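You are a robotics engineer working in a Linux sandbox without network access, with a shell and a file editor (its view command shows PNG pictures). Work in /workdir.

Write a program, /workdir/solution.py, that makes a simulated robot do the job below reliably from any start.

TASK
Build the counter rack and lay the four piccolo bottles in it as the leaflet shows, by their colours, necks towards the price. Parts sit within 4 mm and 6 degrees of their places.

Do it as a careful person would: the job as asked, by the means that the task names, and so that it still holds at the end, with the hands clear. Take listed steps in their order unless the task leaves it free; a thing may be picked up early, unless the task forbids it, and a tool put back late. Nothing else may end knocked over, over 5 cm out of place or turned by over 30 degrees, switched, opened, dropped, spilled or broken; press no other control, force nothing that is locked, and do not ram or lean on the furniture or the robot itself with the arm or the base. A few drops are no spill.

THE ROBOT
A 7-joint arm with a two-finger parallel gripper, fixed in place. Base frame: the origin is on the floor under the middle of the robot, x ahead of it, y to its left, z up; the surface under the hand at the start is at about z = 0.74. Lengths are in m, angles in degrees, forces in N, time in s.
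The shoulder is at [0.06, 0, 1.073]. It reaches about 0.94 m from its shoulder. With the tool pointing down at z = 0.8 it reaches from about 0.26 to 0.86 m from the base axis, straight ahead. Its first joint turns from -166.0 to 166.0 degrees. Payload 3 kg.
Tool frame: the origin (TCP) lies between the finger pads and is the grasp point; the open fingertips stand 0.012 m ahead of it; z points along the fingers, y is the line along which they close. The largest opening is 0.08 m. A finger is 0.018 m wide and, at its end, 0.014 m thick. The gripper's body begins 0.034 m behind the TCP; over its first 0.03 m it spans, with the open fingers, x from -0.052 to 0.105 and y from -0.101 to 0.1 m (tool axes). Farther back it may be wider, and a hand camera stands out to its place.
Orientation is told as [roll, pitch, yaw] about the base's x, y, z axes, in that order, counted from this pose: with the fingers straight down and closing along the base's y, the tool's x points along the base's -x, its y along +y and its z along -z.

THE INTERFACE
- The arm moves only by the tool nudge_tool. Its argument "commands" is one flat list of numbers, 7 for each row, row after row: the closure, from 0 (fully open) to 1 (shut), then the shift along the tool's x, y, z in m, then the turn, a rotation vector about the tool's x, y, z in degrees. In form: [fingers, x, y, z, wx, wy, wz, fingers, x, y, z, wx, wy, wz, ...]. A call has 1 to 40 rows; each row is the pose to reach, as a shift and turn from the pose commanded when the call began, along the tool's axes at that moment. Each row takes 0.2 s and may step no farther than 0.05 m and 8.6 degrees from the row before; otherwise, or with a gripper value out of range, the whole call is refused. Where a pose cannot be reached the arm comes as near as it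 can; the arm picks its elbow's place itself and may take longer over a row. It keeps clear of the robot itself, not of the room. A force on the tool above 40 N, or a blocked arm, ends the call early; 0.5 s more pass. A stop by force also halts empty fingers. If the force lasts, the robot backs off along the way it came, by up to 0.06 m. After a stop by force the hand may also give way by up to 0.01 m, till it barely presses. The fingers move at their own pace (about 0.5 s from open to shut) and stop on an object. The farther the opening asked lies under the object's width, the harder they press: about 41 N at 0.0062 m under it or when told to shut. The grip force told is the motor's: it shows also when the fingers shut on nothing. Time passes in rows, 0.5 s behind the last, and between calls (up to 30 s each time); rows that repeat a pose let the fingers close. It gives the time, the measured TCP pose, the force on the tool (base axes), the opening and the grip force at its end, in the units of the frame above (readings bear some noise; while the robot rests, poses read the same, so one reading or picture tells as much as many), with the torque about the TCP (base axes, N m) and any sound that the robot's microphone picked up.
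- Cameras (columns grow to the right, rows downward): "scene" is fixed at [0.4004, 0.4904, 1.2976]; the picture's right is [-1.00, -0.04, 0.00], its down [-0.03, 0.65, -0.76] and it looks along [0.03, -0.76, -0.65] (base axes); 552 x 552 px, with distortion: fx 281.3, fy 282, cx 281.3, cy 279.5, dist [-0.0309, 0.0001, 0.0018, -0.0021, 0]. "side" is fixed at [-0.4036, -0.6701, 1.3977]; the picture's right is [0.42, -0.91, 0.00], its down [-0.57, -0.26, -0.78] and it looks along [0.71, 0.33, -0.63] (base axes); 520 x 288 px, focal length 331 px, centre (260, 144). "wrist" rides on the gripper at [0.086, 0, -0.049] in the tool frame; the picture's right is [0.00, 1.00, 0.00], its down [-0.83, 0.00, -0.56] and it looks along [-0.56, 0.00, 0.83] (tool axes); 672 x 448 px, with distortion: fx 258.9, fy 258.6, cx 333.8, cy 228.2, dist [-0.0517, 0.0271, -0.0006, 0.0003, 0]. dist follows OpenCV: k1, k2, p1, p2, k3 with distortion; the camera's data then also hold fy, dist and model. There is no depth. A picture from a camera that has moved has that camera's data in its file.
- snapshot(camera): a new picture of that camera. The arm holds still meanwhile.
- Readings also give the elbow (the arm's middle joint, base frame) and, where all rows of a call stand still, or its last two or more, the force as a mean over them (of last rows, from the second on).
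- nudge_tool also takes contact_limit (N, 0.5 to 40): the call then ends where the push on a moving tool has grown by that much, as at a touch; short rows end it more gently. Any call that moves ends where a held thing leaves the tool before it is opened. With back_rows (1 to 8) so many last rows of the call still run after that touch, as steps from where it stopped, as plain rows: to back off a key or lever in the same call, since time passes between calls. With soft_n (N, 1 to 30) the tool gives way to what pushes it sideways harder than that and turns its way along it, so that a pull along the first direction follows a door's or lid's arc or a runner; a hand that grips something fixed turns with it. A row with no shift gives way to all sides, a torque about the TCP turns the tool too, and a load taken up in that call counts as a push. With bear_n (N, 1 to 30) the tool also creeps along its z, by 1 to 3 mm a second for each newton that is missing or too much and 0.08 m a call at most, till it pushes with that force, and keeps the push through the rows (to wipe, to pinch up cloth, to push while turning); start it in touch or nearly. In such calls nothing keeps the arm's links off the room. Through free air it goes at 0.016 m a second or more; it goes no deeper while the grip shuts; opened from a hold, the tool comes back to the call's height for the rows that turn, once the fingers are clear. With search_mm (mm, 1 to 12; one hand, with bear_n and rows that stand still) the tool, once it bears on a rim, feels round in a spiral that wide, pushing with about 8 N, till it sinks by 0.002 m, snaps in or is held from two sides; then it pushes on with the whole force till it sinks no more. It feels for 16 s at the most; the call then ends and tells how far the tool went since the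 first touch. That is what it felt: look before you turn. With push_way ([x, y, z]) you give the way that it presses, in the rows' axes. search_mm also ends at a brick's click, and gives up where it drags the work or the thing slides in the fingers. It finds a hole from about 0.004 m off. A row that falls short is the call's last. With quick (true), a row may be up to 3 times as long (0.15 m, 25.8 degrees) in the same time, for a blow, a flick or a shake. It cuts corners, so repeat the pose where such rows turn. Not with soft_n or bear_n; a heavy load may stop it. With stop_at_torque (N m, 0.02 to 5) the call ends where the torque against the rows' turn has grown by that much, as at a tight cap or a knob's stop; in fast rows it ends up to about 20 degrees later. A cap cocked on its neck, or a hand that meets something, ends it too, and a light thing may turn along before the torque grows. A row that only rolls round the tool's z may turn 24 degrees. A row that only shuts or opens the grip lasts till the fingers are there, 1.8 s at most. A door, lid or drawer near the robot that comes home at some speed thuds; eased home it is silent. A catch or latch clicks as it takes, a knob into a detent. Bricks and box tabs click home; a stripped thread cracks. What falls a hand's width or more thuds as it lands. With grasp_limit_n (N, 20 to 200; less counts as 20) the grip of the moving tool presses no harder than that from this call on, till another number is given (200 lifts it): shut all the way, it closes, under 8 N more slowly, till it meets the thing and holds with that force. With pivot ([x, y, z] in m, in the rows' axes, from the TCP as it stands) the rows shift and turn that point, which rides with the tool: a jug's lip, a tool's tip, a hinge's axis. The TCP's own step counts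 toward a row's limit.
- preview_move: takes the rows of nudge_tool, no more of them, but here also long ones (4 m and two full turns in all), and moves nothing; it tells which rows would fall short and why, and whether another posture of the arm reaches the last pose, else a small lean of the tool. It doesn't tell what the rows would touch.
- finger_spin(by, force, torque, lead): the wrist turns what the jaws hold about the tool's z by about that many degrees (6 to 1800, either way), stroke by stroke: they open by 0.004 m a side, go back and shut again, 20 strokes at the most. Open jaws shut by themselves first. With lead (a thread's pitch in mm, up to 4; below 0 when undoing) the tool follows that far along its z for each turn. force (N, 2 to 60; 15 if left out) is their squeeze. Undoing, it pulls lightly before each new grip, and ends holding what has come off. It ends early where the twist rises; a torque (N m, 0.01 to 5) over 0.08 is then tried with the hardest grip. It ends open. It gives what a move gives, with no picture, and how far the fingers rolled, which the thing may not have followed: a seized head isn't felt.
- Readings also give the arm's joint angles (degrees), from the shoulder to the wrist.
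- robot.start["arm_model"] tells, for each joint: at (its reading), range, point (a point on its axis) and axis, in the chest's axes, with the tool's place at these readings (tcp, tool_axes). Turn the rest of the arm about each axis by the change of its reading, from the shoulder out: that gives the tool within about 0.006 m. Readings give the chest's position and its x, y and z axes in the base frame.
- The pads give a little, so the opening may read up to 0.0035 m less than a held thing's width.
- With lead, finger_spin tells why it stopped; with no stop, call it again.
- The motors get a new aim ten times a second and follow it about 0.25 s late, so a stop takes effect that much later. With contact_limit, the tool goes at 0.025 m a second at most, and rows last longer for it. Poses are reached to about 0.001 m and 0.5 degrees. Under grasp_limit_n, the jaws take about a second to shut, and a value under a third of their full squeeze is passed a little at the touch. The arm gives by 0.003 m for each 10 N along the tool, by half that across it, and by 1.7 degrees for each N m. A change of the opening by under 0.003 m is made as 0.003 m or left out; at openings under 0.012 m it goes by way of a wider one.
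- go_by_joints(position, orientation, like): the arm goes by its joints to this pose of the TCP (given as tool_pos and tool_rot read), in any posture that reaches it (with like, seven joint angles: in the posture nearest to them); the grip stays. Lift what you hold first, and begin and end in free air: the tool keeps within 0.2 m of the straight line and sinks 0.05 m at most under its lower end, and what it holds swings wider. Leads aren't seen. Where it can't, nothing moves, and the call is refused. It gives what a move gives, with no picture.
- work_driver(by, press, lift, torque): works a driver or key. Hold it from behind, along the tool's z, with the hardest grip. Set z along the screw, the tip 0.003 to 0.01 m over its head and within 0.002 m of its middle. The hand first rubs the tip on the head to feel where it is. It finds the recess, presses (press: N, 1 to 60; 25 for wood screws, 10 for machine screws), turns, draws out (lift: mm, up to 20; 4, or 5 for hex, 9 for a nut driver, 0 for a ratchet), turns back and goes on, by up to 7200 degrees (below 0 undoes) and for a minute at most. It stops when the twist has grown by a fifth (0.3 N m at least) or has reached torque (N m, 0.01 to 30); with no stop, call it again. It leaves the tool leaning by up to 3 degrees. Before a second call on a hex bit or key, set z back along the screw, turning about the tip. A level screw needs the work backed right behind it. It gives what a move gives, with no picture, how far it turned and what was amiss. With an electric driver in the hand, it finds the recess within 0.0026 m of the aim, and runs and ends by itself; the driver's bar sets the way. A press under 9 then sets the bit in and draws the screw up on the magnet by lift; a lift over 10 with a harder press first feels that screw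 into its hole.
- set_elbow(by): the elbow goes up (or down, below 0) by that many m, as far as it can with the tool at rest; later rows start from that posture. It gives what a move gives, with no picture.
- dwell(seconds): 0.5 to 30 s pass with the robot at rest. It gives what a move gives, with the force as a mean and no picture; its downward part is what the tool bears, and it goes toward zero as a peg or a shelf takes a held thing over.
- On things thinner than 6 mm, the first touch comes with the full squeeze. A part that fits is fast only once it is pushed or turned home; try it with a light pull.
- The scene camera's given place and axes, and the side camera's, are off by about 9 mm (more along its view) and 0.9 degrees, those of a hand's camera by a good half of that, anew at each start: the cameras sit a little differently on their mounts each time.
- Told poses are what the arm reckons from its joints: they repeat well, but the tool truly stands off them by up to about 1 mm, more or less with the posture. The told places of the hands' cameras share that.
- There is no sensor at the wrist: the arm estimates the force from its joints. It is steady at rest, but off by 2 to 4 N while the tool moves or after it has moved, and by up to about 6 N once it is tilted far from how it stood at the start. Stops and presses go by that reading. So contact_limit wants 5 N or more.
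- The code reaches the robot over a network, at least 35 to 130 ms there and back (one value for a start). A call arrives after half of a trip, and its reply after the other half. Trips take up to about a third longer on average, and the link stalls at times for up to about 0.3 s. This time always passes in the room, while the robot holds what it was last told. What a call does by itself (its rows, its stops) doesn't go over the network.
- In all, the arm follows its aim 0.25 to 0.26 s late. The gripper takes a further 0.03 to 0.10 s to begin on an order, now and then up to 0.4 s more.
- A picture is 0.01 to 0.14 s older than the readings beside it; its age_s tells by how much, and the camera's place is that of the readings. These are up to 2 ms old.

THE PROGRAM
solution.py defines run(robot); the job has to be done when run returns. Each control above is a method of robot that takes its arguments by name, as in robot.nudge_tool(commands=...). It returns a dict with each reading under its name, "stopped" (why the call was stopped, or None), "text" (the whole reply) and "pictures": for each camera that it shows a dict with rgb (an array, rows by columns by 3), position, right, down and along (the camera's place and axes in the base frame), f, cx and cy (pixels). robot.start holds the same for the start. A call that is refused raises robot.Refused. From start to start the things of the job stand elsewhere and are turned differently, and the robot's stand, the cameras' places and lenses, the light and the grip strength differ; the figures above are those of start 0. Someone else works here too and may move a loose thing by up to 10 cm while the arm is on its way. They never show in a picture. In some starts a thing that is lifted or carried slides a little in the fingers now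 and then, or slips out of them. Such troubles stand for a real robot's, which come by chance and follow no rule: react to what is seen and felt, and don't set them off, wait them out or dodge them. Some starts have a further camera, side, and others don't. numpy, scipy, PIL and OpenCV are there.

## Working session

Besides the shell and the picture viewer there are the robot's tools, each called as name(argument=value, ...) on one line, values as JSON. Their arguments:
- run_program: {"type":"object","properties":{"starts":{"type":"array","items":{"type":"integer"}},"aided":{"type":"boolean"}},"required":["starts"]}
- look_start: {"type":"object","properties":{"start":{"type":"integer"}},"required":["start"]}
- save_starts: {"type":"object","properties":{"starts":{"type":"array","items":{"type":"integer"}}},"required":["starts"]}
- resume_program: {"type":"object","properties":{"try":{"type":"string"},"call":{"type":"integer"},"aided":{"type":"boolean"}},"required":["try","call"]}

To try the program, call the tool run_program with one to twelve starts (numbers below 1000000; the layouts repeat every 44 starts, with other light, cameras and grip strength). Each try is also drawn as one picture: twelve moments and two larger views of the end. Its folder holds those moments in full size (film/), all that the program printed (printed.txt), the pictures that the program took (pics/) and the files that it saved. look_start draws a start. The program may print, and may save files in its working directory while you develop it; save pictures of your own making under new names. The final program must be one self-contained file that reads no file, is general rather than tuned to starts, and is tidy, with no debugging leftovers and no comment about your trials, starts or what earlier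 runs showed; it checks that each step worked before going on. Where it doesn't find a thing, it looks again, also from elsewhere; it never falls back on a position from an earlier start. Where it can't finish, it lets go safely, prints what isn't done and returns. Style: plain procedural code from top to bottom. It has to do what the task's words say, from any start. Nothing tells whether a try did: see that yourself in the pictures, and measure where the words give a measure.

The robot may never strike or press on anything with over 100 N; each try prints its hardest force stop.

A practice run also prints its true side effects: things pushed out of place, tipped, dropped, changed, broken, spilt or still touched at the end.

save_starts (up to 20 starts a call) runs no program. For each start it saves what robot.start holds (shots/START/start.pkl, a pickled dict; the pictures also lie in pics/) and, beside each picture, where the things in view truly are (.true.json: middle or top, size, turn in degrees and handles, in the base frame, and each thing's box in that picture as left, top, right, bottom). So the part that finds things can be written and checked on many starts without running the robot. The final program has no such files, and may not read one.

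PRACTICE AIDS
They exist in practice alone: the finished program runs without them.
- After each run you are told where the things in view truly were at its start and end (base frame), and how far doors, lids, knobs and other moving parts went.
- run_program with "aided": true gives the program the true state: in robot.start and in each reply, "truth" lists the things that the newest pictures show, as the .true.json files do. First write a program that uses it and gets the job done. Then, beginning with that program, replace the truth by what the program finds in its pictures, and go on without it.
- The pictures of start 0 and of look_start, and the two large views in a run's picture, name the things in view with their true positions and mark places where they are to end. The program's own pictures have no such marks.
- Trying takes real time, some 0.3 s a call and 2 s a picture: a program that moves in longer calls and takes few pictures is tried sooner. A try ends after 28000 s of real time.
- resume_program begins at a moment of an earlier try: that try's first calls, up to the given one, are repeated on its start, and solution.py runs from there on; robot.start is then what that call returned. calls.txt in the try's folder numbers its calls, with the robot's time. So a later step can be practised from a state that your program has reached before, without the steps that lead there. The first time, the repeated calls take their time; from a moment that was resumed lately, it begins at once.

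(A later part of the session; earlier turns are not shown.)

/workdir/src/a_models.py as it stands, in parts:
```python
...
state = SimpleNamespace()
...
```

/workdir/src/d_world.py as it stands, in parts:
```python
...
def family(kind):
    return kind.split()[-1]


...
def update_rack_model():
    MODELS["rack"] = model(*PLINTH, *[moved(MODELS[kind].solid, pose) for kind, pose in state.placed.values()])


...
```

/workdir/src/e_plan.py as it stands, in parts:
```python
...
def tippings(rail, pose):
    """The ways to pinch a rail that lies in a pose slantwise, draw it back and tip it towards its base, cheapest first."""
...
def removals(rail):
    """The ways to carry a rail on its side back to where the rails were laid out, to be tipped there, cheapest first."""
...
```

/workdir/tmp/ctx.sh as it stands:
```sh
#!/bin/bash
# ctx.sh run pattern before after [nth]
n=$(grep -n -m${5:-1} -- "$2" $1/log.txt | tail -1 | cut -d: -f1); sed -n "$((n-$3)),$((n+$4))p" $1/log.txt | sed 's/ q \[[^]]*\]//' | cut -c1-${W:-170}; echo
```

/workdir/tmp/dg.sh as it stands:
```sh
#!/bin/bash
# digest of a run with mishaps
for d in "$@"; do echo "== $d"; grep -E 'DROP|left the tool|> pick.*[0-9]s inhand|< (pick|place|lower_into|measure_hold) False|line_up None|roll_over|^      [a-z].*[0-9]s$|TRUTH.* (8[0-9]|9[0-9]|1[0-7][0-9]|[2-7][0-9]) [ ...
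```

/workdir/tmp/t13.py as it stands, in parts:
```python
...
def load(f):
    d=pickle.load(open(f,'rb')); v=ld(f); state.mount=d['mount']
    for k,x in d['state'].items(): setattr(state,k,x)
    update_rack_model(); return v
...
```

```bash
cd /workdir; for r in 191 192 194; do echo == $r; grep -n "> roll_over\|< roll_over\|carry_clear\|TRUTH [lt][oa][wl].* \(8.\|9.\|1..\) [0-9]*$\|TRUTH parts\|TRUTH rack plinth\|passed its" runs/052_start$r/log.txt | sed -E 's/ q \[[^]]*\]//; s/ cpu[0-9.]+//' | cut -c1-110 | tail -n +4 | head -34; done;  W=190 tmp/ctx.sh runs/052_start191 "> roll_over" 0 16 2
```

```text
== 191
577: < roll_over True 
583:  TRUTH tall cradle rail [0.427, 0.222, 0.765] -81.0 90 41
630: > roll_over tall rail(408.2 218.8 765.3 | 89.4 -1.7 99.4) m+0.19/481s
644: < roll_over True 
650:  TRUTH rack plinth [0.364, 0.393, 0.767] 121.0 0 10
655:  TRUTH tall cradle rail [0.423, 0.222, 0.765] -80.0 90 4
713: > roll_over tall rail(406.0 218.9 763.6 | 82.8 -1.6 100.1) m+0.18/419s
729: < roll_over True 
738:  TRUTH tall cradle rail [0.404, 0.22, 0.767] -83.0 99 19
789: > roll_over tall rail(385.9 217.7 767.6 | 94.0 -0.9 97.2) m+0.17/442s
790: < roll_over False 
791: > carry_clear tall rail(385.9 217.7 767.6 | 94.0 -0.9 97.2) m+0.17/442s
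792: < carry_clear False 
830: > roll_over tall rail(385.2 218.3 767.4 | 94.4 -1.1 97.3) m+0.11/162s
831: < roll_over False 
832: > carry_clear tall rail(385.2 218.3 767.4 | 94.4 -1.1 97.3) m+0.11/162s
833: < carry_clear False 
871: > roll_over tall rail(384.7 218.0 767.7 | 94.8 -1.3 97.3) m+0.04/176s
872: < roll_over False 
873: > carry_clear tall rail(384.7 218.0 767.7 | 94.8 -1.3 97.3) m+0.04/176s
874: < carry_clear False 
912: > roll_over tall rail(384.9 218.5 768.0 | 95.4 -1.3 97.3) m+0.03/193s
913: < roll_over False 
914: > carry_clear tall rail(384.9 218.5 768.0 | 95.4 -1.3 97.3) m+0.03/193s
915: < carry_clear False 
952: > roll_over tall rail(384.9 218.5 768.0 | 95.4 -1.3 97.3) m+0.03/193s
953: < roll_over False 
954: > carry_clear tall rail(384.9 218.5 768.0 | 95.4 -1.3 97.3) m+0.03/193s
955: < carry_clear False 
== 192
722: > roll_over low rail(595.6 77.1 772.7 | 96.8 7.4 142.6) m-0.08/302s
723: < roll_over False 
724: > carry_clear low rail(595.6 77.1 772.7 | 96.8 7.4 142.6) m-0.08/302s
725: < carry_clear False 
888:  TRUTH tall cradle rail [0.582, 0.242, 0.762] -35.0 90 173
907: > roll_over tall rail(570.6 226.4 762.6 | 90.5 -0.2 145.1) m+0.17/455s
920: < roll_over True 
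926:  TRUTH tall cradle rail [0.573, 0.229, 0.762] -35.0 90 16
969: > roll_over tall rail(561.1 212.8 761.7 | 90.4 -0.2 145.0) m+0.20/425s
982: < roll_over True 
1036: > roll_over tall rail(560.9 213.0 761.8 | 91.5 -0.1 145.0) m+0.25/470s
1050: < roll_over True 
1056:  TRUTH tall cradle rail [0.558, 0.21, 0.762] -35.0 90 24
1101: > roll_over tall rail(547.3 193.5 761.9 | 90.8 -0.2 144.8) m+0.18/425s
1114: < roll_over True 
1162: > roll_over tall rail(546.7 193.6 762.7 | 91.9 -0.3 144.7) m+0.23/465s
1173:  [458] t 980.1 3  [0.5635, 0.2151, 0.783] [18.5, 0.5, 144.9] F [-1.0, 1.2, -2.6] w 0.0 STOP stopped in r
1176: < roll_over True 
1182:  TRUTH tall cradle rail [0.551, 0.198, 0.762] -34.0 90 14
1225: > roll_over tall rail(540.2 181.5 762.1 | 91.3 -0.4 146.4) m+0.22/419s
1240: < roll_over True 
1246:  TRUTH tall cradle rail [0.543, 0.186, 0.762] -35.0 90 14
== 194
472: < roll_over True 
478:  TRUTH low cradle rail [0.573, -0.01, 0.784] -61.0 91 17
480:  TRUTH parts board [0.563, -0.173, 0.754] -86.0 0 35
541: > roll_over low rail(584.1 -4.5 785.1 | 91.1 13.3 -60.8) m+0.14/457s
555: < roll_over True 
563:  TRUTH rack plinth [0.509, 0.121, 0.767] 28.0 0 11
568:  TRUTH low cradle rail [0.589, -0.004, 0.786] -56.0 104 17
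572:  TRUTH parts board [0.576, -0.164, 0.754] -87.0 0 16
640: > roll_over low rail(599.7 1.8 789.4 | 103.5 13.2 -56.0) m+0.17/447s
655: < roll_over True 
661:  TRUTH rack plinth [0.52, 0.126, 0.767] 32.0 0 12
666:  TRUTH low cradle rail [0.605, 0.006, 0.786] -59.0 90 19
670:  TRUTH parts board [0.584, -0.159, 0.754] -87.0 0 9
744: > roll_over low rail(615.9 11.8 786.1 | 90.0 12.2 -59.6) m+0.14/456s
758: < roll_over True 
766:  TRUTH rack plinth [0.536, 0.133, 0.767] 36.0 0 17
771:  TRUTH low cradle rail [0.625, 0.016, 0.786] -60.0 90 22
776:  TRUTH parts board [0.604, -0.144, 0.754] -88.0 0 25
854: > roll_over low rail(634.8 20.9 787.7 | 85.0 12.1 -59.6) m+0.09/503s
871: < roll_over True 
877:  TRUTH rack plinth [0.552, 0.14, 0.767] 40.0 0 17
882:  TRUTH low cradle rail [0.644, 0.027, 0.786] -57.0 105 22
887:  TRUTH parts board [0.627, -0.128, 0.754] -88.0 0 28
961: > roll_over low rail(654.0 32.3 789.5 | 105.0 13.9 -56.9) m+0.16/446s
975: < roll_over True 
981:  TRUTH rack plinth [0.558, 0.145, 0.767] 41.0 0 8
986:  TRUTH low cradle rail [0.657, 0.035, 0.786] -54.0 91 15
991:  TRUTH parts board [0.646, -0.119, 0.754] -86.0 0 21
1059: > roll_over low rail(666.8 41.6 786.8 | 88.7 12.3 -54.5) m+0.13/504s
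1073: < roll_over True 
1079:  TRUTH rack plinth [0.569, 0.153, 0.767] 44.0 0 14
1084:  TRUTH low cradle rail [0.671, 0.044, 0.786] -52.0 95 17
1089:  TRUTH parts board [0.668, -0.108, 0.754] -84.0 0 25
1167: > roll_over low rail(681.1 51.2 788.0 | 95.2 12.6 -51.9) m+0.12/448s
 > roll_over tall rail(408.2 218.8 765.3 | 89.4 -1.7 99.4) m+0.19/481s
  [308] t 537.7 16  [0.4565, 0.2272, 1.0496] [19.6, 0.0, 99.6] F [2.7, 0.8, -1.0] w 0.08  
  [309] t 546.6 7 {'contact_limit': 14} [0.4549, 0.2262, 0.8484] [20.2, -0.2, 99.6] F [0.2, 0.9, -1.7] w 0.08  
  [310] pic 73
  < best_fit tall rail(408.1 219.3 766.0 | 90.7 -2.0 99.4) m+0.14/346  
  [311] t 548.2 3  [0.455, 0.2262, 0.8485] [20.3, 0.3, 99.6] F [0.2, 1.7, -0.5] w 0.052  
  [312] t 550.8 3 {'contact_limit': 14} [0.4422, 0.2244, 0.8056] [21.0, -0.3, 99.2] F [1.4, -0.3, -1.4] w 0.052  
  [313] t 551.8 2 {'contact_limit': 14} [0.4423, 0.2252, 0.8052] [21.5, -0.5, 99.7] F [2.3, 0.9, -1.1] w 0.052  
  [314] t 552.8 2 {'contact_limit': 14} [0.4419, 0.2242, 0.8064] [21.0, -0.3, 99.2] F [1.1, -0.2, -2.9] w 0.052  
  [315] t 555.2 9 {'contact_limit': 10} [0.4312, 0.223, 0.778] [21.5, -0.5, 99.7] F [1.6, 0.3, -2.7] w 0.052  
  [316] t 556.6 3  [0.4312, 0.223, 0.7784] [21.7, -0.1, 99.7] F [0.4, -0.4, 2.0] w 0.0396  
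  [317] t 560.9 12 {'contact_limit': 15} [0.4018, 0.2176, 0.79] [-31.7, -0.4, 98.8] F [6.9, 0.8, 5.8] w 0.0388  
  [318] t 563.0 8  [0.3759, 0.2143, 0.7918] [-31.5, 0.1, 99.8] F [0.9, 2.0, -1.8] w 0.0448  
  [319] t 565.0 7  [0.3753, 0.2142, 0.8519] [-31.5, 0.1, 99.8] F [0.3, 2.7, -2.4] w 0.0448  
 < roll_over True cpu0.5 
 [320] t 566.5 4  [0.376, 0.214, 0.9501] [-31.5, 0.1, 99.8] F [0.5, 0.3, -3.3] w 0.0448  
 [321] t 567.9 3  [0.376, 0.2141, 0.9501] [-31.5, 0.1, 99.8] F [0.6, 0.1, -3.2] w 0.0796  
```

```bash
cd /workdir; sed -n '907,920p;969,982p;1036,1050p' runs/052_start192/log.txt | sed -E 's/ q \[[^]]*\]//' | cut -c1-190; grep -c . /dev/null; grep -h -A14 "> roll_over" runs/050_start189/log.txt | sed -E 's/ q \[[^]]*\]//' | cut -c1-170 | head -16; cat tmp/rolltest.py
```

```text
 > roll_over tall rail(570.6 226.4 762.6 | 90.5 -0.2 145.1) m+0.17/455s
  [348] t 725.7 22  [0.6003, 0.2565, 1.0512] [19.5, 1.0, 138.5] F [1.0, 0.1, -1.3] w 0.0795  
  [349] t 726.6 2  [0.5986, 0.2662, 1.0497] [19.9, 0.1, 145.0] F [0.7, -1.3, -2.2] w 0.0795  
  [350] t 735.6 7 {'contact_limit': 14} [0.598, 0.2666, 0.845] [19.9, 0.1, 145.4] F [1.5, 0.0, -1.0] w 0.0795  
  [351] pic 91
  < best_fit tall rail(571.1 226.5 762.3 | 90.4 -0.0 145.1) m+0.16/331  
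  [352] t 737.1 3  [0.5981, 0.2675, 0.845] [19.9, 0.1, 145.4] F [0.7, -0.5, -1.2] w 0.0525  
  [353] t 739.7 3 {'contact_limit': 14} [0.5901, 0.2535, 0.8026] [19.9, 0.1, 144.9] F [0.6, 0.9, -1.4] w 0.0525  
  [354] t 742.2 9 {'contact_limit': 10} [0.585, 0.2467, 0.7777] [19.0, 0.2, 145.2] F [0.2, 3.7, 4.8] w 0.0525  
  [355] t 743.8 3  [0.5868, 0.2485, 0.7817] [19.2, 0.3, 145.3] F [2.2, 4.5, 7.9] w 0.0  
  [356] t 746.0 3  [0.5869, 0.2485, 0.7822] [19.2, 0.2, 145.3] F [-0.6, 2.8, -2.6] w 0.0522  
  [357] t 748.1 8  [0.5846, 0.2463, 0.8342] [19.8, -0.1, 145.3] F [0.1, 0.5, -4.2] w 0.0522  
  [358] t 749.1 2  [0.5867, 0.2483, 0.8424] [19.2, 0.2, 145.3] F [-0.3, 0.1, -3.3] w 0.0522  
 < roll_over True cpu0.2 
 > roll_over tall rail(561.1 212.8 761.7 | 90.4 -0.2 145.0) m+0.20/425s
  [373] t 783.0 22  [0.5923, 0.2458, 1.0523] [19.0, 1.1, 139.1] F [0.4, 0.3, -2.5] w 0.0801  
  [374] t 784.0 2  [0.589, 0.2526, 1.0498] [19.8, -0.1, 145.1] F [0.5, -1.0, -2.3] w 0.0801  
  [375] t 793.0 7 {'contact_limit': 14} [0.5892, 0.2525, 0.8438] [20.3, 0.1, 145.0] F [0.4, 0.8, -0.7] w 0.0801  
  [376] pic 97
  < best_fit tall rail(561.7 213.4 762.2 | 90.4 -0.1 145.0) m+0.18/335  
  [377] t 794.5 3  [0.5891, 0.2525, 0.8439] [20.3, 0.1, 145.0] F [0.3, 0.9, -0.6] w 0.0519  
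  [378] t 797.0 3 {'contact_limit': 14} [0.5806, 0.2409, 0.8024] [19.7, 0.4, 145.0] F [2.3, 0.8, -0.6] w 0.0519  
  [379] t 798.0 2 {'contact_limit': 14} [0.5808, 0.2405, 0.8014] [20.2, 0.0, 145.0] F [2.6, 0.8, -0.8] w 0.0519  
  [380] t 798.9 2 {'contact_limit': 14} [0.5808, 0.2407, 0.8019] [20.2, 0.0, 145.0] F [2.2, 0.9, -1.1] w 0.0519  
  [381] t 801.4 9 {'contact_limit': 10} [0.5763, 0.2337, 0.7781] [19.3, 0.3, 145.0] F [2.0, 0.3, -1.1] w 0.0519 STOP stopped in row 9: the force on the tool changed by as much as was asked; 
  [382] t 802.6 3  [0.5763, 0.2337, 0.7781] [19.3, 0.4, 145.0] F [2.3, 0.3, -1.2] w 0.0519  
  [383] t 804.7 8  [0.576, 0.2338, 0.8378] [19.4, 0.3, 145.0] F [1.4, -0.9, -4.2] w 0.0519  
 < roll_over True cpu0.2 
 > roll_over tall rail(560.9 213.0 761.8 | 91.5 -0.1 145.0) m+0.25/470s
  [398] t 844.2 22  [0.5925, 0.2464, 1.0507] [19.1, 1.3, 138.6] F [1.3, 0.7, -1.6] w 0.0801  
  [399] t 845.1 2  [0.5887, 0.2529, 1.051] [20.1, -0.4, 145.0] F [0.2, -0.3, -3.3] w 0.0801  
  [400] t 854.2 7 {'contact_limit': 14} [0.5896, 0.2525, 0.8436] [20.0, 0.0, 144.9] F [1.1, 0.8, -1.3] w 0.0801  
  [401] pic 103
  < best_fit tall rail(561.5 213.4 762.2 | 90.6 -0.1 145.0) m+0.17/335  
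  [402] t 855.7 3  [0.5896, 0.2524, 0.8436] [20.0, 0.0, 144.9] F [1.1, 0.8, -1.2] w 0.0519  
  [403] t 858.2 3 {'contact_limit': 14} [0.5801, 0.24, 0.8026] [19.1, 0.1, 145.3] F [1.6, 1.2, -1.7] w 0.0519  
  [404] t 859.1 2 {'contact_limit': 14} [0.5803, 0.2406, 0.8027] [19.1, 0.1, 144.8] F [0.6, 0.3, -2.2] w 0.0519  
  [405] t 861.5 9 {'contact_limit': 10} [0.5758, 0.2333, 0.7773] [18.6, 0.0, 145.3] F [-0.3, 4.1, 5.5] w 0.0519  
  [406] t 863.0 3  [0.5762, 0.2337, 0.781] [19.1, 0.1, 145.0] F [1.2, 1.5, 10.9] w 0.0  
  [407] t 865.2 3  [0.5761, 0.2335, 0.7812] [19.2, 0.0, 145.1] F [0.7, 1.5, -1.8] w 0.0525  
  [408] t 867.2 7  [0.5745, 0.2327, 0.8348] [19.1, 0.1, 145.2] F [0.4, 0.3, -2.0] w 0.0525  
  [409] t 868.2 2  [0.5762, 0.2327, 0.8407] [19.1, 0.1, 145.1] F [0.7, 1.0, -2.9] w 0.0525  
 < roll_over True cpu0.2 
0
 > roll_over tall rail(527.8 186.8 762.1 | 88.8 -0.7 131.2) m+0.24/471s
  [269] t 450.3 12  [0.564, 0.2194, 1.0499] [-19.9, -0.1, -48.7] F [-0.1, -0.1, 0.6] w 0.0797  
  [270] t 459.2 7 {'contact_limit': 14} [0.5644, 0.2195, 0.8458] [-19.9, -0.1, -48.6] F [0.1, 0.4, -0.6] w 0.0797  
  [271] pic 62
  < best_fit tall rail(528.2 187.2 762.5 | 90.2 -0.2 131.1) m+0.18/352  
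  [272] t 460.8 3  [0.5643, 0.2195, 0.8457] [-19.9, -0.1, -48.6] F [0.0, 0.4, -0.5] w 0.0528  
  [273] t 463.4 3 {'contact_limit': 14} [0.5539, 0.2106, 0.8021] [-21.5, -0.2, -49.2] F [0.1, 0.8, -0.2] w 0.0528  
  [274] t 464.4 2 {'contact_limit': 14} [0.5541, 0.2096, 0.8036] [-21.1, -0.4, -48.7] F [-1.1, 0.8, -0.3] w 0.0528  
  [275] t 465.4 2 {'contact_limit': 14} [0.5537, 0.2105, 0.8018] [-21.6, -0.6, -49.1] F [-0.4, 0.0, 1.0] w 0.0528  
  [276] t 467.7 9 {'contact_limit': 10} [0.5458, 0.2025, 0.7751] [-21.5, -0.5, -48.5] F [-1.4, 1.0, 1.8] w 0.0528  
  [277] t 469.1 3  [0.5461, 0.2023, 0.7762] [-21.4, -0.5, -48.5] F [0.6, 0.1, 2.9] w 0.0386  
  [278] t 472.1 12 {'contact_limit': 15} [0.5225, 0.1822, 0.7847] [31.8, -0.4, -49.3] F [1.6, 2.1, -0.4] w 0.0384  
  [279] t 474.3 8  [0.5044, 0.167, 0.7889] [31.7, -0.4, -49.4] F [1.6, 3.9, -0.7] w 0.0444  
  [280] t 476.2 7  [0.5044, 0.1664, 0.8493] [31.7, -0.4, -49.4] F [1.7, 1.8, -1.2] w 0.0444  
 < roll_over True cpu0.4 


def run(robot):
    state.robot, state.opening = robot, OPEN
    note(robot.start)
    def rail():
        return [t for t in robot.snapshot(camera="wrist").get("truth") if "tall" in t["name"]][0]
    def spin(way, a):
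        return stepped(np.eye(4), np.r_[0, 0, 0, np.cross(UP, way) * a])
    def slant(c, way, along, width, before, after, low, slack, rise):
        pivot = c + way * 0.019 - 0.013 * UP + np.cross(UP, way) * along
        tip = pivot - way * width + UP * low
        hand = tool_pose(way * (width / np.cos(np.radians(before))) / 2 + 0.012 * UP, heading(way) + 90)
        if abs(wrap(tool_angles(hand)[2] - 30)) > 90: hand = hand @ make_pose(yaw=180)
        hand = shifted(spin(way, -before) @ hand, tip)
        move(shifted(hand, UP * 0.06)); set_fingers(width + 0.014); move(shifted(hand, UP * 0.03), exact=True)
        move(hand, stride=0.004, contact_limit=10)
        dz = round((state.hand[2, 3] - hand[2, 3]) * 1000, 1)
        w = set_fingers(0)
        a0 = rail()["tilt"]
        arc = [shifted(spin(way, a) @ shifted(state.hand, -pivot), pivot + 0.001 * UP) for a in np.linspace(0, before + after, 12)]
        s = note(robot.nudge_tool(commands=rows_for(arc), contact_limit=15))["stopped"]
        a = rail()["tilt"]
        state.opening = w + slack
        note(robot.nudge_tool(commands=rows_for([shifted(state.hand, (way + UP * rise) * 0.003 * i) for i in range(1, 9)])))
        b = rail()["tilt"]
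        move(shifted(state.hand, UP * 0.04)); set_fingers(OPEN)
        return float(dz), w, a0, a, b, s and s[:30]
    way = level(rail()["yaw"] + 90)
    way = way * np.sign(-way @ level(45))
    for v in VARIANTS:
        t = rail(); c = np.array(t["centre"]); ax = level(t["yaw"] + 90); way = ax * np.sign(ax @ way)
        if t["tilt"] < 20:
            p = tool_pose(c + way * 0.022 + UP * 0.026, heading(-way)); set_fingers(0)
            move(shifted(p, UP * 0.04)); move(p); move(shifted(p, -way * 0.035 - UP * 0.003), stride=0.004); move(shifted(state.hand, UP * 0.06)); set_fingers(OPEN)
            t = rail(); c = np.array(t["centre"]); ax = level(t["yaw"] + 90); way = ax * np.sign(ax @ way)
            print("down", t["tilt"], t["centre"])
            if abs(t["tilt"] - 90) > 20: break
        r = slant(c, way, *v)
        u = rail()
        print(v, r, "->", u["tilt"], round((np.array(u["centre"]) - c) @ way * 1000))
VARIANTS = [(0, 0.038, 20, 33, 0.0065, 0.006, 0.2), (0.04, 0.029, 20, 33, 0.007, 0.006, 0.2), (0, 0.038, 18, 33, 0.0065, 0.01, 0.0), (0.04, 0.029, 20, 33, 0.007, 0.01, 0.0), (0, 0.038, 18, 28, 0.0065, 0.006, 0.1), (0, 0.038, 18, 24, 0.0065, 0.006, 0.1)]
```

```bash
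cd /workdir; W=170 tmp/ctx.sh runs/052_start194 "> roll_over" 0 15 1; grep -n "pic" runs/052_start194/log.txt | sed -n '46,53p'; ls runs/052_start194/film | head -20
```

```text
 > roll_over low rail(567.8 -9.7 784.9 | 88.9 13.7 -72.7) m+0.14/465s
  [216] t 308.5 21  [0.527, -0.0219, 1.05] [-20.3, 0.3, 107.1] F [0.4, -1.0, -0.9] w 0.08  
  [217] t 316.5 6 {'contact_limit': 14} [0.5265, -0.0218, 0.8673] [-19.9, 0.0, 107.5] F [-0.2, 1.1, 0.5] w 0.08  
  [218] pic 52
  < best_fit low rail(568.2 -8.6 784.2 | 89.0 13.4 -72.8) m+0.13/357  
  [219] t 318.0 3  [0.5264, -0.0218, 0.8673] [-19.9, 0.0, 107.5] F [-0.2, 1.0, 0.5] w 0.04  
  [220] t 320.6 3 {'contact_limit': 14} [0.542, -0.0168, 0.8249] [-19.9, 0.0, 107.1] F [1.1, -0.5, 2.5] w 0.04  
  [221] t 321.5 2 {'contact_limit': 14} [0.5422, -0.0163, 0.8245] [-20.2, 0.7, 107.2] F [0.1, -0.3, 0.2] w 0.04  
  [222] t 322.5 2 {'contact_limit': 14} [0.541, -0.0164, 0.8246] [-20.0, 0.0, 107.2] F [-0.6, 0.3, 0.3] w 0.04  
  [223] t 324.8 9 {'contact_limit': 10} [0.5523, -0.0135, 0.7966] [-20.2, 0.5, 107.2] F [-0.1, -0.7, 2.7] w 0.04  
  [224] t 326.2 3  [0.5523, -0.0137, 0.7988] [-20.2, 0.5, 107.0] F [1.0, 0.7, 5.2] w 0.0273  
  [225] t 327.9 12 {'contact_limit': 15} [0.56, -0.0123, 0.801] [-6.8, 0.5, 107.5] F [-1.0, -0.1, 1.2] w 0.0254 STOP stopped in row 6: the force on the tool changed by as
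  [226] t 330.0 8  [0.5817, -0.0062, 0.804] [-6.6, 0.4, 107.5] F [-6.0, -4.0, -1.2] w 0.0322  
  [227] t 332.2 8  [0.5826, -0.0053, 0.8646] [-6.9, 0.5, 107.5] F [1.4, 0.3, -0.4] w 0.0313  
 < roll_over True cpu0.2 
 [228] t 333.5 4  [0.5823, -0.0059, 0.95] [-6.9, 0.5, 107.5] F [1.4, -1.3, -0.5] w 0.0313  

283: < pick True cpu0.2 
287:   [145] pic 35
294:   [149] pic 36
310:  [158] pic 37
317: > pick plan 4.9 #2 o0.036000000000000004 post(641.1 -265.8 800.1 | 0.1 0.2 0.0) m+0.09/45 inhand(-0.0 0.0 17.0 | -180.0 0.0 -75.0)
321:  [162] pic 38
326:  [166] pic 39
330:  [169] pic 40
00_0s.png
01_45s.png
02_68s.png
03_104s.png
04_150s.png
05_189s.png
06_266s.png
07_345s.png
08_495s.png
09_694s.png
10_769s.png
11_883s.png
```

```bash
cd /workdir; python - <<'E'
import pickle,cv2,glob
d=pickle.load(open('runs/050_start183/086.pkl','rb'))
import numpy as np
best=[]
for f in sorted(glob.glob('runs/046_start150/0*.pkl'))[20:60]:
    d=pickle.load(open(f,'rb')); im=d['pictures']['wrist']['rgb']
    white=((im.min(-1)>150)&(np.ptp(im,axis=-1)<45)).mean(); best.append((white,f))
best.sort(reverse=True); print(best[:4])
ims=[cv2.resize(pickle.load(open(f,'rb'))['pictures']['wrist']['rgb'][::-1,::-1,::-1],None,fx=1.5,fy=1.5,interpolation=cv2.INTER_CUBIC) for _,f in best[:1]]
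cv2.imwrite('tmp/a.png',np.hstack(ims))
E
ls pics | head; ls tmp/*.png
```

```text
[(np.float64(0.13937606292517007), 'runs/046_start150/026.pkl'), (np.float64(0.13304169323979592), 'runs/046_start150/057.pkl'), (np.float64(0.10036670918367346), 'runs/046_start150/051.pkl'), (np.float64(0.08906648596938775), 'runs/046_start150/059.pkl')]
tmp/a.png
tmp/b.png
tmp/m0.png
tmp/m12.png
tmp/m18.png
tmp/m6.png
tmp/v.png
```

View /workdir/tmp/a.png

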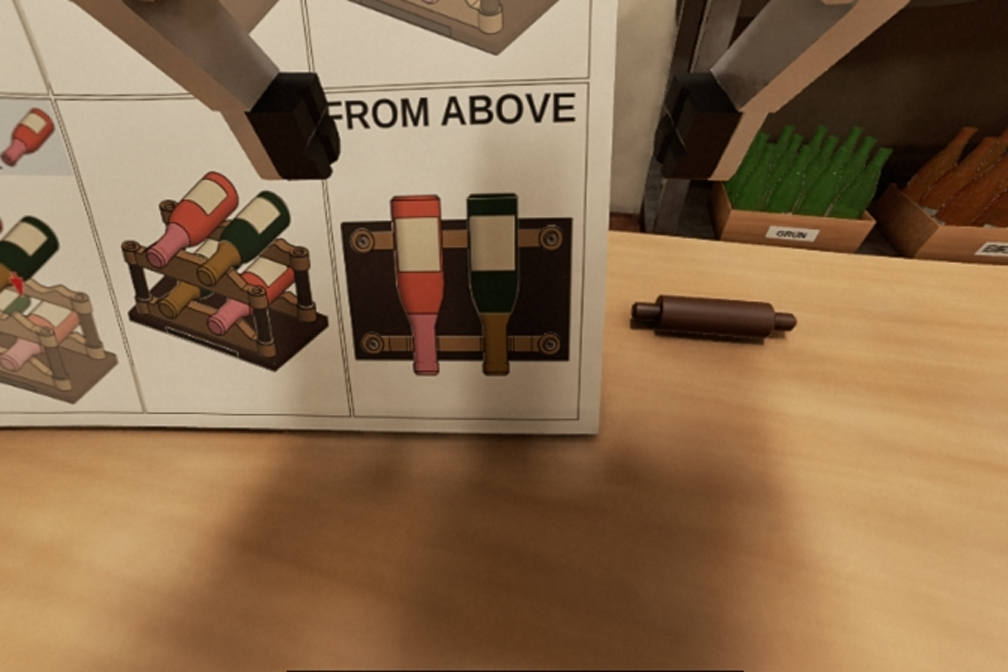

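```bash
cd /workdir; export OMP_NUM_THREADS=1; for r in 191 192 194 197 190; do n=$(grep -n "> roll_over" runs/052_start$r/log.txt | awk -F: -v r=$r '{if(r==192&&$1<900)next; print $1; exit}'); echo $r $(head -$n runs/052_start$r/log.txt | grep "\] pic" | tail -2 | tr '\n' ' ') ; done;  N=14 tmp/dg.sh runs/052_start190 | grep -v find_rack; cat > tmp/t24.py <<'E'
import sys; sys.path.insert(0,'tmp')
from h import *
for f in sys.argv[1:]:
  d=pickle.load(open(f,'rb')); state.mount,state.lens=d['mount'],d['lens']
  for k,x in d['state'].items(): setattr(state,k,x)
  update_rack_model()
  for p in state.loose:
    if family(p.kind)=='rail' and p.pose[2,2]<.8:
        t=time.time(); o=removals(p); print(f,p.kind,p.pose[:3,3],len(o),round(time.time()-t,1),[(x.turn,x.back,round(x.cost,1)) for x in tippings(p,p.pose)[:2]])
        for x in o[:3]: y=tippings(p,x.home)[0]; print('   ',round(x.cost,1),x.home[:3,3],x.opening,y.turn,y.back,round(y.cost,1),y.way)
E
```

```text
191 [282] pic 65 [284] pic 66
192 [345] pic 89 [347] pic 90
194 [213] pic 50 [215] pic 51
197 [205] pic 48 [207] pic 49
190 [3] pic 1 [5] pic 2
== runs/052_start190
 DROP 6 0.048 0.62
  TRUTH low cradle rail [0.581, 0.35, 0.793] -54.0 157 220
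      post(562.9 407.0 809.0 | -6.5 8.9 -0.7) m-0.01/154s
 > pick plan -38.0 #3 o0.036000000000000004 post(562.9 407.0 809.0 | -6.5 8.9 -0.7) m-0.01/154s inhand(0.0 0.0 17.0 | -180.0 
 < pick False 
  TRUTH low cradle rail [0.575, 0.339, 0.794] -61.0 127 13
      post(563.4 407.3 809.0 | -6.4 9.0 -0.8) m+0.03/48s
      low rail(612.0 114.2 782.8 | 179.0 -7.1 104.3) m-0.03/514s
 > pick plan -37.0 #3 o0.036000000000000004 post(563.4 407.3 809.0 | -6.4 9.0 -0.8) m+0.03/48s inhand(3.0 0.0 16.7 | 170.0 0.
  TRUTH low cradle rail [0.576, 0.335, 0.792] -62.0 89 5
  TRUTH low cradle rail [0.575, 0.329, 0.793] -61.0 90 6
   TRUTH low cradle rail [0.583, 0.333, 0.777] -67.0 90 17
```

```bash
cd /workdir; ls; wc -l src/*.py; cat build.sh; cat tmp/cfg.py; cat tmp/drop.py; cat tmp/sub.py; cat tmp/t24.py
```

```text
aided.py
build.sh
lib0.py
pics
runs
shots
solution.py
src
start0
tmp
  152 src/a_models.py
  183 src/b_vision.py
   66 src/b_vz_hunt.py
  160 src/c_motion.py
  314 src/d_world.py
  226 src/e_plan.py
  296 src/f_work.py
 1397 total
#!/bin/bash
# build.sh [dev files...]: with no arguments builds the clean solution.py
cd /workdir; cat src/[a-y]_*.py "$@" > solution.py; python -m pyflakes solution.py 2>/dev/null; python -c "import ast;ast.parse(open('solution.py').read())"; wc -l solution.py

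SEED=int(time.time()*1000)%100000 if (time:=__import__('time')) else 0
DROP={6,7}; UPS=(.0,.08); SHARE=(0,.8); ROLL=(0,12)


_rng=np.random.default_rng(SEED); _dropped=set(); _pick=pick
def pick(plan):
    ok=_pick(plan)
    if ok and plan.number in DROP and plan.number not in _dropped:
        _dropped.add(plan.number); fam=family(state.held.kind)
        to=(state.rack.pose[:3,3]-state.hand[:3,3])*[1,1,0]
        up=_rng.uniform(*UPS); share=_rng.uniform(*SHARE)
        move(shifted(state.hand,UP*up))
        if share>0.15:
            top=points_of([state.rack])[:,2].max()+.045+up/2
            rise_to(top); move(shifted(state.hand,to*share))
        else: move(shifted(state.hand,to*share+np.r_[_rng.normal(size=2)*.006,0]))
        if fam=="rail": move(shifted(state.hand,UP*.04)); move(state.hand@make_pose(roll=_rng.choice([-1,1])*_rng.uniform(*ROLL)))
        log('DROP',plan.number,round(up,3),round(share,2))
        set_fingers(.062 if fam=='bottle' else OPEN); state.held=None
        return False
    return ok
def sub(f,a,b):
    f='/workdir/'+f; s=open(f).read(); assert s.count(a)==1,(f,a,s.count(a)); open(f,'w').write(s.replace(a,b))
def subf(f,name,new):
    """replace a whole top-level function"""
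    import re
    f='/workdir/'+f; s=open(f).read()
    m=re.search(r'^def '+name+r'\(.*?(?=^\S|\Z)',s[0:],re.S|re.M) 
    i=s.index('def '+name+'(') if s.startswith('def '+name+'(') else s.index('\ndef '+name+'(')+1
    m=re.search(r'\n\n\n(?=\S)',s[i:]); j=i+m.start()+1 if m else len(s)
    open(f,'w').write(s[:i]+new.strip('\n')+'\n'+s[j:])
import sys; sys.path.insert(0,'tmp')
from h import *
for f in sys.argv[1:]:
  d=pickle.load(open(f,'rb')); state.mount,state.lens=d['mount'],d['lens']
  for k,x in d['state'].items(): setattr(state,k,x)
  update_rack_model()
  for p in state.loose:
    if family(p.kind)=='rail' and p.pose[2,2]<.8:
        t=time.time(); o=removals(p); print(f,p.kind,p.pose[:3,3],len(o),round(time.time()-t,1),[(x.turn,x.back,round(x.cost,1)) for x in tippings(p,p.pose)[:2]])
        for x in o[:3]: y=tippings(p,x.home)[0]; print('   ',round(x.cost,1),x.home[:3,3],x.opening,y.turn,y.back,round(y.cost,1),y.way)
```

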